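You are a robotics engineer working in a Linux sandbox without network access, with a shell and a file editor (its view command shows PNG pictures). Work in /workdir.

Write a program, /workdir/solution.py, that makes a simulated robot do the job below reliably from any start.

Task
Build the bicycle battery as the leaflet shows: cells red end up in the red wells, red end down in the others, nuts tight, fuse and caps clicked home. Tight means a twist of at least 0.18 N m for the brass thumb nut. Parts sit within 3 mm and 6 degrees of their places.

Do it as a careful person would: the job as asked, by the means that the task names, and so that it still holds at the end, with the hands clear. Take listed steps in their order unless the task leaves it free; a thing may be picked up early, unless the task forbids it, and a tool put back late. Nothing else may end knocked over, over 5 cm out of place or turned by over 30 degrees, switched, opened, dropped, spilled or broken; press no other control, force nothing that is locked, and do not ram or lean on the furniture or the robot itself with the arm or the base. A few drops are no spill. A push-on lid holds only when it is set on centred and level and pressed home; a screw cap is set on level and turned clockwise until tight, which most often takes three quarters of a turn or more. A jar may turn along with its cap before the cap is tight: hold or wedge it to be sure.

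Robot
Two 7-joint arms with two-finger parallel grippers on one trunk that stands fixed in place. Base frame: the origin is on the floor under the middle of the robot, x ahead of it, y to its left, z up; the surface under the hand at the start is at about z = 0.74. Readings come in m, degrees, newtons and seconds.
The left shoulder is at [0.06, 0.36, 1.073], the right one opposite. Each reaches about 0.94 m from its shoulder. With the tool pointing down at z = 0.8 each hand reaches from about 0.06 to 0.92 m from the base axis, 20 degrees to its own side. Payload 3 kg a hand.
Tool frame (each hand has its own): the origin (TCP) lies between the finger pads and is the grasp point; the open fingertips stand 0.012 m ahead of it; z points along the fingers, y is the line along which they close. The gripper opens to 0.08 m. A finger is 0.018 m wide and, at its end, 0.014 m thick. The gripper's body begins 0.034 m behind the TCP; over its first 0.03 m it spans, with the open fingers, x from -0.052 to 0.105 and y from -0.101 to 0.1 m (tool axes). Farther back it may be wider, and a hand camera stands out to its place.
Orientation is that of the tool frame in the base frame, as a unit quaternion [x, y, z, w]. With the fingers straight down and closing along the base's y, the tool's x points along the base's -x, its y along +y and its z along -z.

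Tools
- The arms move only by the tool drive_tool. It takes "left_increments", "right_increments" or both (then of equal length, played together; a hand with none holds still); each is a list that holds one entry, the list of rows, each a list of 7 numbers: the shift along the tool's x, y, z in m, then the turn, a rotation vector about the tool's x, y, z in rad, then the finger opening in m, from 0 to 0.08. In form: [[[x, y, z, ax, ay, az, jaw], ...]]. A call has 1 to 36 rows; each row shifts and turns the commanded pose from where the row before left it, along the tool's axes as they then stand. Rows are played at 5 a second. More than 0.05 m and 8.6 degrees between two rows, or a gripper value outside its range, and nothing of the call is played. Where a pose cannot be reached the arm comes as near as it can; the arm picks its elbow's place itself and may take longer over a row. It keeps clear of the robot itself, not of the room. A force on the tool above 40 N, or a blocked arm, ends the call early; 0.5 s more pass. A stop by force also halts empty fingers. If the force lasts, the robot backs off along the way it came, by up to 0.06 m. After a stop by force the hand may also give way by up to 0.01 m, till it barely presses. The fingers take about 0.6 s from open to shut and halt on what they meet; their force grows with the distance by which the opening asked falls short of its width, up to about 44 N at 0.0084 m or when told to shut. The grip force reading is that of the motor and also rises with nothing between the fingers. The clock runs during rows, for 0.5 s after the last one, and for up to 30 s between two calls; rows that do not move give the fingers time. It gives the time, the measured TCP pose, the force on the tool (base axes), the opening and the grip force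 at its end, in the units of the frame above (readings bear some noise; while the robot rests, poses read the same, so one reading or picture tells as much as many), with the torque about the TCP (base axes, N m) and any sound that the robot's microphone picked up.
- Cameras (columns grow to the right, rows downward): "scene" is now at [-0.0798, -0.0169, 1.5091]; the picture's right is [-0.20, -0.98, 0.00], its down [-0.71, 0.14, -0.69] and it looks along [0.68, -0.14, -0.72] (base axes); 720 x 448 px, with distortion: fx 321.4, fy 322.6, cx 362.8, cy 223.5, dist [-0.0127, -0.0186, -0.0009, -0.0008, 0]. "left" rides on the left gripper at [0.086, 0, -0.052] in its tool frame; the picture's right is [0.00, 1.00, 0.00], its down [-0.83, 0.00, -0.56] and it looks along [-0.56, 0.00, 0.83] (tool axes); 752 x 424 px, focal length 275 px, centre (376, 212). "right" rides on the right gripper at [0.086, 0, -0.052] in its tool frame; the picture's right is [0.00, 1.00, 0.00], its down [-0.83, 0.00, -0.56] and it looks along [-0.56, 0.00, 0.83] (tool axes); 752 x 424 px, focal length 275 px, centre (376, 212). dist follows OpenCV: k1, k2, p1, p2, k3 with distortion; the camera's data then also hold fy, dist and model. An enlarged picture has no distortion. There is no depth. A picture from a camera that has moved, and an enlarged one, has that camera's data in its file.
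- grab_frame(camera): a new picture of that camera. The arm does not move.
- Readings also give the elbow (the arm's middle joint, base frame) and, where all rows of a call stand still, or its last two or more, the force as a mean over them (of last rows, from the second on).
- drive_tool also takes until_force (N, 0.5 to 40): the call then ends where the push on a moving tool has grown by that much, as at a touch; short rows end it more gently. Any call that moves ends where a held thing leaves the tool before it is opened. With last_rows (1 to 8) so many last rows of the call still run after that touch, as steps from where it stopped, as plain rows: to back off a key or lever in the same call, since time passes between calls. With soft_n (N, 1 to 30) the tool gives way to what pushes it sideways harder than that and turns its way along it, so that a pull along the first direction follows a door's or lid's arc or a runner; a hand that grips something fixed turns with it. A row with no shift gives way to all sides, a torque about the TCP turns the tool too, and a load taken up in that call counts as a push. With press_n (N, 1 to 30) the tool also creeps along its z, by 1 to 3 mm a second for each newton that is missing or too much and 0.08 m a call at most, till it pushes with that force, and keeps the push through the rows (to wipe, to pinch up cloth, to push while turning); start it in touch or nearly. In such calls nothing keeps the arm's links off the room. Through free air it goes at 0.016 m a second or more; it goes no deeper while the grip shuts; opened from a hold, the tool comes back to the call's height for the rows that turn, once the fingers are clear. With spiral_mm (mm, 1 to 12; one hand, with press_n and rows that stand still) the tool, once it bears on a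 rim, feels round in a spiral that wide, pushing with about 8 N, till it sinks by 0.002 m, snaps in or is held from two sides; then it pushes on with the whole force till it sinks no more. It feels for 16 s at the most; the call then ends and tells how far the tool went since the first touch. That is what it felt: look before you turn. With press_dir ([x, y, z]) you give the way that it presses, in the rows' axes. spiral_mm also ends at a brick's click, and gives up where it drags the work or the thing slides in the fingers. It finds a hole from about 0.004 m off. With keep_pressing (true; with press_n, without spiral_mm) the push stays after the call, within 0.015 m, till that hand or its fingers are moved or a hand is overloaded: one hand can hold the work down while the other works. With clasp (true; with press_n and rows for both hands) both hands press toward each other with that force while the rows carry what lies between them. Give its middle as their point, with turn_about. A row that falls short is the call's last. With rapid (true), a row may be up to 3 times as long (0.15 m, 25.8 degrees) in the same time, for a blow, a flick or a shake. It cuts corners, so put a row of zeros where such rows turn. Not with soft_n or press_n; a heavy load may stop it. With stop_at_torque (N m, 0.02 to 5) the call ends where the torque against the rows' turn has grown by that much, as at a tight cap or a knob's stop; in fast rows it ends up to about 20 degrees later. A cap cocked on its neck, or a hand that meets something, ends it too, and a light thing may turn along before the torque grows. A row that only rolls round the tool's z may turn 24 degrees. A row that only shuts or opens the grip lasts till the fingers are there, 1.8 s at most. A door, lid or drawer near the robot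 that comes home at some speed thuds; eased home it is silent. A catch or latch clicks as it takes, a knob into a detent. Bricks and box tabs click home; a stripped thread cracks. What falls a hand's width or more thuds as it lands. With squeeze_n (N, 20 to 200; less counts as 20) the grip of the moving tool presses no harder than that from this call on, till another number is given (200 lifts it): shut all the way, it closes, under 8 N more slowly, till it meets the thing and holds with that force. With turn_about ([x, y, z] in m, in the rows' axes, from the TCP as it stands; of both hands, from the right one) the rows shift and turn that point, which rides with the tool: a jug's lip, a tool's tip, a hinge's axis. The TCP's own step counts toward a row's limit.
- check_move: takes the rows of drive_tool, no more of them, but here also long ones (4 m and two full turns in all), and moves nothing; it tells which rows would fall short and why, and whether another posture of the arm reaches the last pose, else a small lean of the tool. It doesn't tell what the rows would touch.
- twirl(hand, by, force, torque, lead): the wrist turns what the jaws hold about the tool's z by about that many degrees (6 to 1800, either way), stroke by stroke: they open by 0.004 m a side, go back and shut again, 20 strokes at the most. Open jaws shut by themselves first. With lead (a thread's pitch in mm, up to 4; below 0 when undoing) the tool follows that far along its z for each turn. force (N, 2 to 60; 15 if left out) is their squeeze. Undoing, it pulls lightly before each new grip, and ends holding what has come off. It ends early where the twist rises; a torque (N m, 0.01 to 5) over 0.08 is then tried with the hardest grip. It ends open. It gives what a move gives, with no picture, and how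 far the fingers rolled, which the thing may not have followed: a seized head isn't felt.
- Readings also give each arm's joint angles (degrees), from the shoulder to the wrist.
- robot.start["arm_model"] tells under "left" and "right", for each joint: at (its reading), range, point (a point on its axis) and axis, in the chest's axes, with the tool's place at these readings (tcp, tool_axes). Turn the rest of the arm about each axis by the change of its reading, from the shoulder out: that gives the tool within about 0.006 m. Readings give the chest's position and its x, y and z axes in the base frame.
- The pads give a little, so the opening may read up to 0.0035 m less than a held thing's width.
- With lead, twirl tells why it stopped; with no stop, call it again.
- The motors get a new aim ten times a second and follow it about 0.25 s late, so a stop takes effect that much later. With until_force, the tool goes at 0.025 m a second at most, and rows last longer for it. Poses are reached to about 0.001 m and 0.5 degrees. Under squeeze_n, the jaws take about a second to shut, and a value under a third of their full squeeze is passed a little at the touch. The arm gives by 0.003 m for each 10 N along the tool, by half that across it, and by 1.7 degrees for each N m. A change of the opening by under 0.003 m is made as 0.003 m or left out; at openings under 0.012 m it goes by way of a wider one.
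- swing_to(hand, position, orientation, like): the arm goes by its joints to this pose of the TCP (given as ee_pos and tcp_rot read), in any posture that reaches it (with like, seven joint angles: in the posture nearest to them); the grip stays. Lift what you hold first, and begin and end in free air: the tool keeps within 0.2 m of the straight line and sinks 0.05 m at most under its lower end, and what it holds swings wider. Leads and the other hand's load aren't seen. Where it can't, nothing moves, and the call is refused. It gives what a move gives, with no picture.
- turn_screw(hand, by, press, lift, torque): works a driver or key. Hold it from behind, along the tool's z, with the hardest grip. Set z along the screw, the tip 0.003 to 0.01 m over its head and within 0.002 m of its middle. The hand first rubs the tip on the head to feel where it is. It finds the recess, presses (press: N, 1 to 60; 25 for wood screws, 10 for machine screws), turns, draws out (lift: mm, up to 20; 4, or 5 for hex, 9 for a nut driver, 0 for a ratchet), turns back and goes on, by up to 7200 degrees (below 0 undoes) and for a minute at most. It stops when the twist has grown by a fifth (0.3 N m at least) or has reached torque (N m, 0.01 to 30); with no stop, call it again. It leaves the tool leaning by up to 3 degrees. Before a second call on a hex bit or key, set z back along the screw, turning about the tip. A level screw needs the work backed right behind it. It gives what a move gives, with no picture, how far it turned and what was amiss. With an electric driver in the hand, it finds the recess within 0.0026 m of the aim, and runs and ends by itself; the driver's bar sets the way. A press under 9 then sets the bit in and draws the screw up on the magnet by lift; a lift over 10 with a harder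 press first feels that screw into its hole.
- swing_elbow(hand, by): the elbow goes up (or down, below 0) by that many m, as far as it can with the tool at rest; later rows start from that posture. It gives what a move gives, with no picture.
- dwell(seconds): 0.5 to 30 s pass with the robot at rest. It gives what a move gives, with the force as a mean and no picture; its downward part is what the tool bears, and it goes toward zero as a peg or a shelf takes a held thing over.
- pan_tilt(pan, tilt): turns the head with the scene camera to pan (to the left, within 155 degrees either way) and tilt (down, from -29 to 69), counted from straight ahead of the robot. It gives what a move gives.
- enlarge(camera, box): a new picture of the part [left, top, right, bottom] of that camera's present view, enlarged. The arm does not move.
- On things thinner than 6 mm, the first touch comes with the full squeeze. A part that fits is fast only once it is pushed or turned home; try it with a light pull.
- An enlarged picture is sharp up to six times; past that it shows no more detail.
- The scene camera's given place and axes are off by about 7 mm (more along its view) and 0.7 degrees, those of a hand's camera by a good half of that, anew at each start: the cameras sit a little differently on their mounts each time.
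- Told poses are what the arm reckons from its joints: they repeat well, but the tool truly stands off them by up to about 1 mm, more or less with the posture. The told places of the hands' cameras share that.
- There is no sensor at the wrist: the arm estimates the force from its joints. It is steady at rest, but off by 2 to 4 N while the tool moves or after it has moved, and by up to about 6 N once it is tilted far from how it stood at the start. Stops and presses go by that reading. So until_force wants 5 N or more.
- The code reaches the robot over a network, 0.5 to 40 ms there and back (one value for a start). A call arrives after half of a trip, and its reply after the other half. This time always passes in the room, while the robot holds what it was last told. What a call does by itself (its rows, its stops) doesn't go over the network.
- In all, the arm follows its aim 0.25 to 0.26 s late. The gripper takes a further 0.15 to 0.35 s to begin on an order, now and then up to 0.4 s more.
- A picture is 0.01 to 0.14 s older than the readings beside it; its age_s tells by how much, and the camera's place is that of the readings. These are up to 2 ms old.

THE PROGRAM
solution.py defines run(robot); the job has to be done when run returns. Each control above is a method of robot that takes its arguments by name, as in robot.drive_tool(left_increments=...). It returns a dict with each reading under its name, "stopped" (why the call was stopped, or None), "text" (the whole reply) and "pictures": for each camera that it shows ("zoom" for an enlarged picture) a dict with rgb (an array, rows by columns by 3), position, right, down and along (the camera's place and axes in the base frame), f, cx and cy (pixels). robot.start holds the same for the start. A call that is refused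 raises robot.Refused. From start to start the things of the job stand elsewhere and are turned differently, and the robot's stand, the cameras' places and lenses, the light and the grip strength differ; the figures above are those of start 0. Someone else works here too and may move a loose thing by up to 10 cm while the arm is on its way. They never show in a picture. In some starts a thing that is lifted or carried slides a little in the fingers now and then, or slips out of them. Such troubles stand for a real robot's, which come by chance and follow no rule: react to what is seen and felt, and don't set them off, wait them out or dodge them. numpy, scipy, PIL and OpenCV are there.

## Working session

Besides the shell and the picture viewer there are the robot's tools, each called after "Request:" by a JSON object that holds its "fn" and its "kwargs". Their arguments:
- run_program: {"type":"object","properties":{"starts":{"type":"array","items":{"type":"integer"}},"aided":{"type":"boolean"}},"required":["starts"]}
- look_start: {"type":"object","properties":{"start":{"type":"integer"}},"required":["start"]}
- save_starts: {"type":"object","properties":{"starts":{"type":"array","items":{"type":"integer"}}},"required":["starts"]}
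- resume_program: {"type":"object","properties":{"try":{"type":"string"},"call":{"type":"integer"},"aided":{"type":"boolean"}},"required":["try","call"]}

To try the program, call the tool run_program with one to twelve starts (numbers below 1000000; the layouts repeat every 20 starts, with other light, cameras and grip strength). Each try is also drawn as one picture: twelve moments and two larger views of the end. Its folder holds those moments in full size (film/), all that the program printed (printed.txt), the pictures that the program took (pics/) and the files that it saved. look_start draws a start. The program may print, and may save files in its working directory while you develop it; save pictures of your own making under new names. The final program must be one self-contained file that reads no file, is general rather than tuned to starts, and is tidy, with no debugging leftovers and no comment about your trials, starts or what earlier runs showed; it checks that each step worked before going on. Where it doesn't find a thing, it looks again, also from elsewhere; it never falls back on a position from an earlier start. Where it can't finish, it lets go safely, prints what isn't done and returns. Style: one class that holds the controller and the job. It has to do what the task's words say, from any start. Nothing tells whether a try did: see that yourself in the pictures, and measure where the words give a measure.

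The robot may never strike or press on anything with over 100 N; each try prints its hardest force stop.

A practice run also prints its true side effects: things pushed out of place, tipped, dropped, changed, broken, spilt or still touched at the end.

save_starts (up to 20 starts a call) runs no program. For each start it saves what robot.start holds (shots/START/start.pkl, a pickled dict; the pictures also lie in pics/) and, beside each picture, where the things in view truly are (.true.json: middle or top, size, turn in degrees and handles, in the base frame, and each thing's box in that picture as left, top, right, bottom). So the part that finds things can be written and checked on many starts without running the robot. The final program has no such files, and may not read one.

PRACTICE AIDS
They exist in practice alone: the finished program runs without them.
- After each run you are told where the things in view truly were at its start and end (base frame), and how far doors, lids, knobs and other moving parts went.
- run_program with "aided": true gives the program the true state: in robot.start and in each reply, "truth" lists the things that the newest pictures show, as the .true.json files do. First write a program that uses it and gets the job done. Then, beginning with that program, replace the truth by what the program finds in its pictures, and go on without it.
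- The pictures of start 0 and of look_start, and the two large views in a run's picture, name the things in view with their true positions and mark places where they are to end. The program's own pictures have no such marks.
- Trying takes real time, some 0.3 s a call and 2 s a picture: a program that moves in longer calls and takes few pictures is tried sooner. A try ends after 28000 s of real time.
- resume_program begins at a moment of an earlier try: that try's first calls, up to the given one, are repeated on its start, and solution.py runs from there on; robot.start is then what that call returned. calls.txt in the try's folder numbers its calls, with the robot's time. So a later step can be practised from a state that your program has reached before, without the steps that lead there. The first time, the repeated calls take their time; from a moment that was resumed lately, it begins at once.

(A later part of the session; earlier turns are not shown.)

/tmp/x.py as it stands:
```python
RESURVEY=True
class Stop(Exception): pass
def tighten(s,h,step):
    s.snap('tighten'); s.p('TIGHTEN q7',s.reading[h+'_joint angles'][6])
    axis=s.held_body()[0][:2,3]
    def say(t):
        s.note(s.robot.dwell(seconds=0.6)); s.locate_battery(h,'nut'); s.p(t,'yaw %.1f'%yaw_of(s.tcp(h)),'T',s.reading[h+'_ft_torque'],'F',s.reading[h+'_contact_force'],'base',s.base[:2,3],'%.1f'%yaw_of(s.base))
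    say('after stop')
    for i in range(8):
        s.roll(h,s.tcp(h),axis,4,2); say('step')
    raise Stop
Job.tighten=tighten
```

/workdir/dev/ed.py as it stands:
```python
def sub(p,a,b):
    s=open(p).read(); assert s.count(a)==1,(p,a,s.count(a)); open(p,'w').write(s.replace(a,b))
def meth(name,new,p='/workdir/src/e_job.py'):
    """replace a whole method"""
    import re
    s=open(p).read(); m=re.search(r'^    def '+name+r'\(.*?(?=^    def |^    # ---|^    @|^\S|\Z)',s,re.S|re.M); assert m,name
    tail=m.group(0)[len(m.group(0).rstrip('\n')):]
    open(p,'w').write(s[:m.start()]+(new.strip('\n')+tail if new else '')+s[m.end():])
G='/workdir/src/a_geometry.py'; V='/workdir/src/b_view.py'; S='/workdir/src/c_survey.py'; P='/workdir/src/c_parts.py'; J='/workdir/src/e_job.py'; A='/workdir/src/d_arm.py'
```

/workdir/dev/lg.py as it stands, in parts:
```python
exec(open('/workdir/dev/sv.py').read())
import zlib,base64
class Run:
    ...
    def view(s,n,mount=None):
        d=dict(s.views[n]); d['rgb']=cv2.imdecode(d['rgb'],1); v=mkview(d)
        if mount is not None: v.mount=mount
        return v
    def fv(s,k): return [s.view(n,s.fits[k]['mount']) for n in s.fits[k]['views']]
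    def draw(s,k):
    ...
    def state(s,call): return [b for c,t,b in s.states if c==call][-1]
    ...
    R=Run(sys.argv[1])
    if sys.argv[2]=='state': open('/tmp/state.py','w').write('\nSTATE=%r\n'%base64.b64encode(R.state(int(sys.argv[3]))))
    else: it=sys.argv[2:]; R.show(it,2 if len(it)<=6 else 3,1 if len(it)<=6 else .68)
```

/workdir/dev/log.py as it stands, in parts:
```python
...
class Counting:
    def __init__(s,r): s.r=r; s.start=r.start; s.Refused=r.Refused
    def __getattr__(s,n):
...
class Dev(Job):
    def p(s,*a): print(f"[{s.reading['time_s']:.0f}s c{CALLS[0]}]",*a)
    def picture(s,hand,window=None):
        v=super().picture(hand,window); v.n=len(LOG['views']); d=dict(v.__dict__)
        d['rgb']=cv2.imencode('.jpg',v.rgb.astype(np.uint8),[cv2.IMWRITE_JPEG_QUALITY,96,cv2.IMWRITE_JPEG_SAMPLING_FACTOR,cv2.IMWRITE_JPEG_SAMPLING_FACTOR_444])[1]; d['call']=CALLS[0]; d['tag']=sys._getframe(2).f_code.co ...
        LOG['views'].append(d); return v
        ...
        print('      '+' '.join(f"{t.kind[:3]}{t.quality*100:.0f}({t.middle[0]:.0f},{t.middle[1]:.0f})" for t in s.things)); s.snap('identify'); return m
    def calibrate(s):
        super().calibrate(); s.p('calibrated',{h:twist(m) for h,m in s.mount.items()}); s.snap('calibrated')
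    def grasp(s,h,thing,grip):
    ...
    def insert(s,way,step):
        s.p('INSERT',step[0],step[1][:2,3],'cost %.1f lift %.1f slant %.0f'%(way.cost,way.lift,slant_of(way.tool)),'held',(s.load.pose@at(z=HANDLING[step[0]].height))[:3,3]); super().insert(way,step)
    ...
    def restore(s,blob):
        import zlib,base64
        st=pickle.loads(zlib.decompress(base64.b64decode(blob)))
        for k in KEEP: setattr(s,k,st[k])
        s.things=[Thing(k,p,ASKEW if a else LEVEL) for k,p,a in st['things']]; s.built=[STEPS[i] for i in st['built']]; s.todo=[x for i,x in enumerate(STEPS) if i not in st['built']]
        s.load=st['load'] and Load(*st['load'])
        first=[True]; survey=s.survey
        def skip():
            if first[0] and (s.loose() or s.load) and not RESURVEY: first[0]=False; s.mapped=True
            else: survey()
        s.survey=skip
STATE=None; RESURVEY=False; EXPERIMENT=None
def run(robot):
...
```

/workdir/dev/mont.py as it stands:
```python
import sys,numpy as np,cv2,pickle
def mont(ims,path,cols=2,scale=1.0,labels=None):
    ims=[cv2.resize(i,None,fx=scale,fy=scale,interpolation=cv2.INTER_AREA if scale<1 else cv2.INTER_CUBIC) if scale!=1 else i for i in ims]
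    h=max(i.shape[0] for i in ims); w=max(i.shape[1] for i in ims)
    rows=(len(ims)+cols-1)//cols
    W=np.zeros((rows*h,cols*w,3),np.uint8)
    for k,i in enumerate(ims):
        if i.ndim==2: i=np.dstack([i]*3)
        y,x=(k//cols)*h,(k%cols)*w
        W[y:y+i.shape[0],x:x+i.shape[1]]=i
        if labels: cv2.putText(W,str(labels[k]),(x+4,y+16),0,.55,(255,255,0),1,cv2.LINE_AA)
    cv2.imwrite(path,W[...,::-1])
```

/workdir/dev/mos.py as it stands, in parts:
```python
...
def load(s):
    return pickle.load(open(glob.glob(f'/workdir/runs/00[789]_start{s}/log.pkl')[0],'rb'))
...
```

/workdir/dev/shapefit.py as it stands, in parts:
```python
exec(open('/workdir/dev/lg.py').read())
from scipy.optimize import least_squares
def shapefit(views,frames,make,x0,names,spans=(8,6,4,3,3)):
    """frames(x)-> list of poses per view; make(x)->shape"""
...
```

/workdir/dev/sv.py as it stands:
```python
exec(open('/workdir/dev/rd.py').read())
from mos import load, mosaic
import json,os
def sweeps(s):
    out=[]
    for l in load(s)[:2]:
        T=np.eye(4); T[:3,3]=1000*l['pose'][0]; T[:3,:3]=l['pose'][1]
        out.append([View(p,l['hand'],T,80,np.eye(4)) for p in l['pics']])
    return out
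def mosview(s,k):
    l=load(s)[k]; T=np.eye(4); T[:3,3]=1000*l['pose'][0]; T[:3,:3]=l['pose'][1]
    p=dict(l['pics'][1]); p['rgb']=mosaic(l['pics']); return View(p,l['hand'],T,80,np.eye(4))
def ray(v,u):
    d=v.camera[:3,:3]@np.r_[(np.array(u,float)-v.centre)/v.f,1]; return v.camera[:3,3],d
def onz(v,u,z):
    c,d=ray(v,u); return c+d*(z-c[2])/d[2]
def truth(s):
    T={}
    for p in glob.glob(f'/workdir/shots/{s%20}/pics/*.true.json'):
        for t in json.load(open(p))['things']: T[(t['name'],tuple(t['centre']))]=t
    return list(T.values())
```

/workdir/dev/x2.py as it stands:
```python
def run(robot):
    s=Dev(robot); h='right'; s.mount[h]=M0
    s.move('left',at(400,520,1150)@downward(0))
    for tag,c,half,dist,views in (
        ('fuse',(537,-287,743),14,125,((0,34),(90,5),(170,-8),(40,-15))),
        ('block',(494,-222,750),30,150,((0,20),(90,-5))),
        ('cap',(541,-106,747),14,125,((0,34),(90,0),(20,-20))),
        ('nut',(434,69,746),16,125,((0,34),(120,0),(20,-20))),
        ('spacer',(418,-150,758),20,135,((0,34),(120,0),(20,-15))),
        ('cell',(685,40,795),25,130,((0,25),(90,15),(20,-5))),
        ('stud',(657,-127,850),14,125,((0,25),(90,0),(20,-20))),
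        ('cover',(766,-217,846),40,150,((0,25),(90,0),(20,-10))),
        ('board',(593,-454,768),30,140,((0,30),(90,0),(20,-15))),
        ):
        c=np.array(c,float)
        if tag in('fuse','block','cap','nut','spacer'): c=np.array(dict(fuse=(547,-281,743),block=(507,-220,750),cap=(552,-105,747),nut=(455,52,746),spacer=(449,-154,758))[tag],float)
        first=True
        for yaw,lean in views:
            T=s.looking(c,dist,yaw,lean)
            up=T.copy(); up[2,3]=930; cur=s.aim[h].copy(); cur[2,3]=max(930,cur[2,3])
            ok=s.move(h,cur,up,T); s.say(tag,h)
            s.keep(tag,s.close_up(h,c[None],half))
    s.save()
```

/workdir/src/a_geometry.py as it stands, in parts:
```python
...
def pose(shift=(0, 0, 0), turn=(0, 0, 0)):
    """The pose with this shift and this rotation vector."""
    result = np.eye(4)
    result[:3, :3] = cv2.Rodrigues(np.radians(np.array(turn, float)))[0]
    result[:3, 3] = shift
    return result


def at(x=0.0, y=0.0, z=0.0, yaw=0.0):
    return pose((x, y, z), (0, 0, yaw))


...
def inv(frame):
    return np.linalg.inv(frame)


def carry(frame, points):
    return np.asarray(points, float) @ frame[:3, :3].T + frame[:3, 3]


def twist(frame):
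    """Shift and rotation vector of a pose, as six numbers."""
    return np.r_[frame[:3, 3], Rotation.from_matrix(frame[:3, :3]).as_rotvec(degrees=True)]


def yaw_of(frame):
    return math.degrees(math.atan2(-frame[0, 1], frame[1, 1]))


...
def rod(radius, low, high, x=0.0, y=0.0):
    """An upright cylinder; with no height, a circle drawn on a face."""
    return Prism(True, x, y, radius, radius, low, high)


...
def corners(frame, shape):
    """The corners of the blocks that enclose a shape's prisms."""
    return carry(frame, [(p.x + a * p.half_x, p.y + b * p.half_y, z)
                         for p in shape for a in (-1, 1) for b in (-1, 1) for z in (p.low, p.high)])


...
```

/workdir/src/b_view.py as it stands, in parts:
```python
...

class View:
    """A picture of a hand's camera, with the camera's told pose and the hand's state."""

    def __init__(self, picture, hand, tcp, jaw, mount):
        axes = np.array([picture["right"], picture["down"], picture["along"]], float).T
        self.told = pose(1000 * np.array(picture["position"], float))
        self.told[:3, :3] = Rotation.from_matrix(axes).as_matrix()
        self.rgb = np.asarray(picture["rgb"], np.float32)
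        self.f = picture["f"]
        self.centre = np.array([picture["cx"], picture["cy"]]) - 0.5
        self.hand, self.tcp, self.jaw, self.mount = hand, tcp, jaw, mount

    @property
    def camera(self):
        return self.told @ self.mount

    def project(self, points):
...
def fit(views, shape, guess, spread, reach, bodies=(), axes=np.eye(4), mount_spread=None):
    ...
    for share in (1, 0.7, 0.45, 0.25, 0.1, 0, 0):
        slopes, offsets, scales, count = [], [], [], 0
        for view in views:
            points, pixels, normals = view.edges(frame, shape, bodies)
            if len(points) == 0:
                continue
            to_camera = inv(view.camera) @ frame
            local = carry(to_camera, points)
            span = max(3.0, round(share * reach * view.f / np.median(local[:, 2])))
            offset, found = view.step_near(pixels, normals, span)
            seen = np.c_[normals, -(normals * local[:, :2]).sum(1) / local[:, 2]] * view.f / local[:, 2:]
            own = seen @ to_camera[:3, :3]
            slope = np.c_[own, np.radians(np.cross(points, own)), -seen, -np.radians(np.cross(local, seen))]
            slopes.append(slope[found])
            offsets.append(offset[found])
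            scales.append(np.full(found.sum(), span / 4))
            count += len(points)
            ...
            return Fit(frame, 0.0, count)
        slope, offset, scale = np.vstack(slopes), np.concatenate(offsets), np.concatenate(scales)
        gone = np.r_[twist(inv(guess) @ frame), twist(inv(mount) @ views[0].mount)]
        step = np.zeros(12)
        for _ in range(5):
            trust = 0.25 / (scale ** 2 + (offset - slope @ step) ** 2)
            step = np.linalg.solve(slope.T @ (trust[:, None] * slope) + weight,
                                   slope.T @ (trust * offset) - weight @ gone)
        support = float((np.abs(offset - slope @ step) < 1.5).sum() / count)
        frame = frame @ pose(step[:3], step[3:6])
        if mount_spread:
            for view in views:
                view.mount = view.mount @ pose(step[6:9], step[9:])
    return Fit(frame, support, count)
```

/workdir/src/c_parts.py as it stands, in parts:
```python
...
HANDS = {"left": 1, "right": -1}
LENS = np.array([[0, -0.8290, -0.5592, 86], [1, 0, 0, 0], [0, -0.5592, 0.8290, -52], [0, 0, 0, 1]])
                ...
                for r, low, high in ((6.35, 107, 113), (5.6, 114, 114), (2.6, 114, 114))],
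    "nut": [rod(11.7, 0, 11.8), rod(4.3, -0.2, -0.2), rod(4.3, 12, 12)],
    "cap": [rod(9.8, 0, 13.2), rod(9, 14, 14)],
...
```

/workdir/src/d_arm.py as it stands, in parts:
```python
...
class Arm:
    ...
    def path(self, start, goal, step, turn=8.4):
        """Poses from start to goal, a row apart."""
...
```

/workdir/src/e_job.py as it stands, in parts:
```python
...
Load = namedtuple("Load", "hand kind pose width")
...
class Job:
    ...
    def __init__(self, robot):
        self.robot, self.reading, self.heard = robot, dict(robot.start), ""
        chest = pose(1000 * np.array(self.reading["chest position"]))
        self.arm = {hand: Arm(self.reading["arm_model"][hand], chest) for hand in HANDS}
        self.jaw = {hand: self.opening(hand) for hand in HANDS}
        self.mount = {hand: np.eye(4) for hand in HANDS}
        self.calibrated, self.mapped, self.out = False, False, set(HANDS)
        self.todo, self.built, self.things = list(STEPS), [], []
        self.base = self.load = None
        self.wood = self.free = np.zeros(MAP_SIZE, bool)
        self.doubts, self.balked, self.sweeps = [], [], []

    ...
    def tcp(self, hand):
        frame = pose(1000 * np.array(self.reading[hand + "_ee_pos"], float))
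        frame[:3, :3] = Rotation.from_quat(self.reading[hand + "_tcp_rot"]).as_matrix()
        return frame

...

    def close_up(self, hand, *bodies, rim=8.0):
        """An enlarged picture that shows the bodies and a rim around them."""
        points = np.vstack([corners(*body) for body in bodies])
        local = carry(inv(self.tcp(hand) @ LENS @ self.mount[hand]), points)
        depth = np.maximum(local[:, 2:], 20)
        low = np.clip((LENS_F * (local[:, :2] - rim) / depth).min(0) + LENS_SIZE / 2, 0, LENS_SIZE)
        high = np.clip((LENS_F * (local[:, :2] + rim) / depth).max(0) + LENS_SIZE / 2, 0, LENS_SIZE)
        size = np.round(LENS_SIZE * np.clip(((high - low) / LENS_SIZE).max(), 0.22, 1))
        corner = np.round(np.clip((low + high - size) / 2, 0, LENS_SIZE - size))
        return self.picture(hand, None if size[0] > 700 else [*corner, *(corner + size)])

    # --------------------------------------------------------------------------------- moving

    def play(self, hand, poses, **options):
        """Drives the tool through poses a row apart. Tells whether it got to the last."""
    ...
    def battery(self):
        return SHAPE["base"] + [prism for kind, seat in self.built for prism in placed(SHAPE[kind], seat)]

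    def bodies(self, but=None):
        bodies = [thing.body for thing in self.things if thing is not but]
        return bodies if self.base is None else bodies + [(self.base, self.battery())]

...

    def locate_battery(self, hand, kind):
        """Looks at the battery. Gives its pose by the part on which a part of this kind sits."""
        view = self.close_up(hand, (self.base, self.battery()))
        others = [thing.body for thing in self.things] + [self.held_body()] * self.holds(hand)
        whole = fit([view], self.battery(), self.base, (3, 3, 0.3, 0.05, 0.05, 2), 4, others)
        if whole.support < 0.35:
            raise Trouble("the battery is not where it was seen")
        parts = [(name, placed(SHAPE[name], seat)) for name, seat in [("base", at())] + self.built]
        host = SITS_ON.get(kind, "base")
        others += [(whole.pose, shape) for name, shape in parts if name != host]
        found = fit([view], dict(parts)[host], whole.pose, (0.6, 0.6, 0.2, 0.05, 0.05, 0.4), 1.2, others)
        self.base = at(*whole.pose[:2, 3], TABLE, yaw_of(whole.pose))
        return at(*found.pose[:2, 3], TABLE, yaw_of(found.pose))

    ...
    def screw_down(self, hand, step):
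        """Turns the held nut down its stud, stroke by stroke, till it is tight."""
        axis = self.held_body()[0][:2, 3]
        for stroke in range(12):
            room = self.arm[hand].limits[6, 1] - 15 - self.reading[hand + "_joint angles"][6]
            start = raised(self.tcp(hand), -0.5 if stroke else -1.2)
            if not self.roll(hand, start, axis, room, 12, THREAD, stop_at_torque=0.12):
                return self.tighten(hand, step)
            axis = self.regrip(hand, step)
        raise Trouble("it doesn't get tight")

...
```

```bash
cd /workdir; cat > /tmp/t.py <<'E'
exec(open('/workdir/dev/shapefit.py').read())
R=Run('016')
B=at(638.1,-197.5,740,-105)
for h in HANDS:
    rows=[]
    for k,f in enumerate(R.fits):
        if f['tag']!='locate_battery' or R.fits[k-1]['tag']=='locate_battery' or f['support']<.8: continue
        d=R.views[f['views'][0]]
        if d['hand']!=h: continue
        rows.append(np.r_[f['pose'][:3,3]-B[:3,3],d['told'][:3,3]-(d['tcp']@LENS)[:3,3],yaw_of(d['tcp'])])
    rows=np.array(rows); print(h); print(rows); print('told sd',rows[:,:3].std(0),'tcp sd',(rows[:,:3]-rows[:,3:6]).std(0))
st=pickle.load(open('shots/0/start.pkl','rb'))
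for s in range(20):
    st=pickle.load(open(f'shots/{s}/start.pkl','rb')); o=[]
    for h in HANDS:
        T=pose(1000*np.array(st[h+'_ee_pos'])); T[:3,:3]=Rotation.from_quat(st[h+'_tcp_rot']).as_matrix()
        o.append(1000*np.array(st['pictures'][h]['position'])-(T@LENS)[:3,3])
    print(s,*o)
print({k:v for k,v in st['pictures']['left'].items() if k!='rgb'}); print(st['left_tcp_rot'],st['left_ee_pos'])
E
python3 /tmp/t.py
```

```text
left
[[  0.2    0.62  -0.02  -0.02   0.67  -0.56 -74.79]
 [  0.06   0.43  -0.04   0.45   0.59  -0.79 -74.8 ]
 [  0.09   0.47   0.03   0.11  -0.05  -0.99  45.03]
 [  0.31   0.8    0.12   0.27   0.72  -1.   -44.77]
 [  0.15   1.19   0.09   0.09   0.53  -0.78 -44.73]
 [  0.34   1.29   0.11   0.08   0.37  -1.01 -59.62]
 [ -0.32   1.07  -0.11  -0.1    0.42  -0.86 -15.01]]
told sd [0.2  0.32 0.08] tcp sd [0.22 0.38 0.2 ]
right
[[ -0.04  -0.88   0.1   -0.05  -1.11   0.11  15.06]
 [  0.12  -0.99  -0.09  -0.02  -0.87  -0.38  14.94]
 [ -0.07  -1.09   0.09  -0.08  -0.8   -0.28 -30.12]
 [  0.44  -0.68   0.12  -0.06  -0.77   0.03  14.99]
 [  0.11  -0.66  -0.03   0.08  -1.25  -0.31  89.96]
 [  0.17  -0.77   0.1   -0.17  -0.92  -0.3   14.93]
 [  0.25  -0.47   0.07  -0.27  -1.33  -0.27  14.95]
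 [  0.21  -0.28   0.27  -0.35  -0.61  -0.27  15.43]
 [  0.33  -0.2    0.16   0.11  -1.28  -0.24  75.05]
 [  0.44  -0.61   0.13  -0.08  -0.87  -0.38  14.93]
 [  0.21  -0.95   0.46  -0.05  -1.39   0.2   75.05]
 [ -0.06  -1.07   0.49  -0.07  -1.67  -0.2   75.62]]
told sd [0.17 0.28 0.17] tcp sd [0.21 0.37 0.18]
0 [ 0.2   0.2  -0.87] [-0.  -0.8 -0.5]
1 [ 0.2  -0.03 -0.8 ] [-0.9 -1.6 -0.5]
2 [ 0.2  -0.23 -1.2 ] [-0.9 -1.3 -0.4]
3 [ 0.2   0.27 -1.1 ] [-0.3  -1.23  0.07]
4 [-0.6 -0.7 -0.7] [-1.4  0.7 -0.4]
5 [-0.7   0.23 -0.8 ] [ 0.2   1.07 -0.27]
6 [-0.6 -0.7 -1. ] [-1.6  0.9 -0.2]
7 [-0.4  0.7 -1. ] [ 0.6  -0.37 -0.3 ]
8 [-0.9  0.3 -0.9] [ 0.5  0.4 -0.1]
9 [-0.9  0.  -1. ] [ 0.2   0.63 -0.37]
10 [-0.61  0.8  -0.84] [ 0.6  -0.35 -0.23]
11 [ 0.29 -0.28 -1.07] [-1.2  -0.93 -0.17]
12 [-0.8 -0.1 -0.6] [-0.4  1.  -0.3]
13 [-0.   0.3 -0.9] [ 0.2  -1.3  -0.13]
14 [ 0.4  0.2 -0.7] [-0.4  -1.43 -0.1 ]
15 [-0.2  0.6 -1. ] [ 0.3  -0.81 -0.23]
16 [-1.1   0.27 -1.2 ] [ 0.3   1.44 -0.2 ]
17 [-1.9 -0.2 -1.7] [-0.9  1.1 -0.1]
18 [ 0.2   0.07 -1.1 ] [-0.4  -0.83 -0.3 ]
19 [ 0.1  -0.1  -1.07] [-0.9 -1.1 -0.5]
{'position': array([0.47, 0.24, 1.05]), 'right': array([-0.,  1., -0.]), 'down': array([0.83, 0.  , 0.56]), 'along': array([ 0.56, -0.  , -0.83]), 'f': 275.0, 'cx': 376.0, 'cy': 212.0, 'age_s': 0.093}
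[0.0, 1.0, 0.0, -0.001] [0.5596, 0.2399, 0.9973]
```

```bash
cd /workdir; grep -n "LENS" src/*.py dev/{log,lg,sv,rd,dry,why}.py | cut -c1-170; grep -n "def mkview" -A6 dev/rd.py
```

```text
src/c_parts.py:4:LENS = np.array([[0, -0.8290, -0.5592, 86], [1, 0, 0, 0], [0, -0.5592, 0.8290, -52], [0, 0, 0, 1]])
src/c_parts.py:5:LENS_F, LENS_SIZE = 275.0, np.array([752, 424])
src/e_job.py:104:        local = carry(inv(self.tcp(hand) @ LENS @ self.mount[hand]), points)
src/e_job.py:106:        low = np.clip((LENS_F * (local[:, :2] - rim) / depth).min(0) + LENS_SIZE / 2, 0, LENS_SIZE)
src/e_job.py:107:        high = np.clip((LENS_F * (local[:, :2] + rim) / depth).max(0) + LENS_SIZE / 2, 0, LENS_SIZE)
src/e_job.py:108:        size = np.round(LENS_SIZE * np.clip(((high - low) / LENS_SIZE).max(), 0.22, 1))
src/e_job.py:109:        corner = np.round(np.clip((low + high - size) / 2, 0, LENS_SIZE - size))
6:def mkview(d):
7-    v=View.__new__(View); v.__dict__.update(d); v.rgb=v.rgb.astype(np.float32); return v
8-def rd(run):
9-    L=pickle.load(open(glob.glob(f'/workdir/runs/{run}*/log.pkl')[0],'rb'))
10-    for l in L: l['v']=mkview(l['view'])
11-    return L
12-def u8(v): return np.clip(v.rgb,0,255).astype(np.uint8)
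```

```bash
cd /workdir; cat > /tmp/e.py <<'E'
import sys; sys.path.insert(0,'/workdir/dev')
from ed import *
sub(P,'''LENS = np.array([[0, -0.8290, -0.5592, 86], [1, 0, 0, 0], [0, -0.5592, 0.8290, -52], [0, 0, 0, 1]])
LENS_F, LENS_SIZE = 275.0, np.array([752, 424])
''','')
sub(V,'''    """A picture of a hand's camera, with the camera's told pose and the hand's state."""

    def __init__(self, picture, hand, tcp, jaw, mount):
        axes = np.array([picture["right"], picture["down"], picture["along"]], float).T
        self.told = pose(1000 * np.array(picture["position"], float))
        self.told[:3, :3] = Rotation.from_matrix(axes).as_matrix()
        self.rgb = np.asarray(picture["rgb"], np.float32)
''','''    """A picture of a hand's camera, with the hand's state. mount is the camera's pose in the tool frame."""

    def __init__(self, picture, hand, tcp, jaw, mount):
        self.rgb = np.asarray(picture["rgb"], np.float32)
''')
sub(V,"        return self.told @ self.mount\n","        return self.tcp @ self.mount\n")
sub(V,'''class View:''','''def camera_pose(picture):
    frame = pose(1000 * np.array(picture["position"], float))
    frame[:3, :3] = Rotation.from_matrix(np.array([picture["right"], picture["down"], picture["along"]]).T).as_matrix()
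    return frame


class View:''')
sub(V,"span = max(3.0, round(share * reach * view.f / np.median(local[:, 2])))","span = max(3.0, round(max(share * reach, 0.6) * view.f / np.median(local[:, 2])))")
sub(V,"(np.abs(offset - slope @ step) < 1.5).sum()","(np.abs(offset - slope @ step) < 2 * scale).sum()")
sub(J,'''        self.mount = {hand: np.eye(4) for hand in HANDS}
''','''        self.lens = {hand: robot.grab_frame(camera=hand)["pictures"][hand] for hand in HANDS}
        self.mount = {hand: inv(self.tcp(hand)) @ camera_pose(self.lens[hand]) for hand in HANDS}
''')
meth('close_up','''
    def close_up(self, hand, *bodies, rim=8.0):
        """An enlarged picture that shows the bodies and a rim around them."""
        lens = self.lens[hand]
        full, centre = np.array(lens["rgb"].shape[1::-1]), (lens["cx"], lens["cy"])
        local = carry(inv(self.tcp(hand) @ self.mount[hand]), np.vstack([corners(*body) for body in bodies]))
        scale = lens["f"] / np.maximum(local[:, 2:], 20)
        low = np.clip((scale * (local[:, :2] - rim)).min(0) + centre, 0, full)
        high = np.clip((scale * (local[:, :2] + rim)).max(0) + centre, 0, full)
        zoom = np.clip(((high - low) / full).max(), 0.22, 1)
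        size = np.round(full * zoom)
        corner = np.round(np.clip((low + high - size) / 2, 0, full - size))
        return self.picture(hand, None if zoom > 0.93 else [*corner, *(corner + size)])
''')
sub(P,'''"nut": [rod(11.7, 0, 11.8), rod(4.3, -0.2, -0.2), rod(4.3, 12, 12)],''','''"nut": [rod(12.1, 0.8, 11.3), rod(11.43, 12, 12), rod(4.24, 12, 12)],''')
s=open(J).read()
a=s.index('    def calibrate'); b=s.index('    def locate_battery')
s=s[:a]+s[a:b].replace('SHAPE["base"]','self.battery()')+s[b:]
open(J,'w').write(s)
sub(J,"stop_at_torque=0.12","stop_at_torque=0.35")
sub('/workdir/dev/sv.py',"View(p,l['hand'],T,80,np.eye(4)) for p in l['pics']","View(p,l['hand'],T,80,inv(T)@camera_pose(p)) for p in l['pics']")
sub('/workdir/dev/sv.py',"return View(p,l['hand'],T,80,np.eye(4))","return View(p,l['hand'],T,80,inv(T)@camera_pose(p))")
sub('/workdir/dev/lg.py',"        if mount is not None: v.mount=mount\n","        if mount is not None: v.mount=mount\n        if 'told' in d: v.mount=inv(v.tcp)@d['told']@v.mount\n")
sub('/workdir/dev/log.py',"{h:twist(m) for h,m in s.mount.items()}","{h:np.r_[m[:3,3],twist(inv(LENS)@m)[3:]] for h,m in s.mount.items()}")
sub('/workdir/dev/log.py',"LOG={","LENS = np.array([[0, -0.8290, -0.5592, 86], [1, 0, 0, 0], [0, -0.5592, 0.8290, -52], [0, 0, 0, 1]])\nLOG={")
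sub('/workdir/dev/log.py',"        s.load=st['load'] and Load(*st['load'])\n","        s.load=st['load'] and Load(*st['load'])\n        if abs(s.mount['left'][0,3])<20: s.mount={h:LENS@m for h,m in s.mount.items()}; s.calibrated=False\n")
sub('/workdir/dev/log.py',"def __init__(s,r): s.r=r; s.start=r.start; s.Refused=r.Refused","def __init__(s,r): s.r=r; s.start=r.start; s.Refused=r.Refused; CALLS[0]=CALL0")
sub('/workdir/dev/log.py',"STATE=None;","CALL0=0; STATE=None;")
sub('/workdir/dev/lg.py',"""write('\\nSTATE=%r\\n'%base64.b64encode(R.state(int(sys.argv[3]))))""","""write('\\nSTATE=%r\\nCALL0=%s\\n'%(base64.b64encode(R.state(int(sys.argv[3]))),sys.argv[3]))""")
E
python3 /tmp/e.py; python3 dev/lg.py 017 state 92; echo "CALL0=424" >> /tmp/state.py; grep -v RESURVEY /tmp/x.py > /tmp/x2.py; echo RESURVEY=True >> /tmp/x2.py; ./mk dev/log.py /tmp/state.py /tmp/x2.py; sed -n '422,426p' runs/017_start0/calls.txt; head -2 runs/017_start0/calls.txt; python3 - <<'E'
import pickle
print({(h,tuple(sorted(k for k in p)),p['f'],p['cx'],p['cy'],p['rgb'].shape) for s in range(20) for h,p in pickle.load(open(f'/workdir/shots/{s}/start.pkl','rb'))['pictures'].items() if h!='scene'})
E
```

```text
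422 672.0 s drive_tool
423 673.8 s drive_tool
424 673.8 s enlarge
425 676.3 s drive_tool
426 676.3 s enlarge
1 2.2 s drive_tool
2 4.3 s drive_tool
{('right', ('age_s', 'along', 'cx', 'cy', 'down', 'f', 'position', 'rgb', 'right'), 275.0, 376.0, 212.0, (424, 752, 3)), ('left', ('age_s', 'along', 'cx', 'cy', 'down', 'f', 'position', 'rgb', 'right'), 275.0, 376.0, 212.0, (424, 752, 3))}
```

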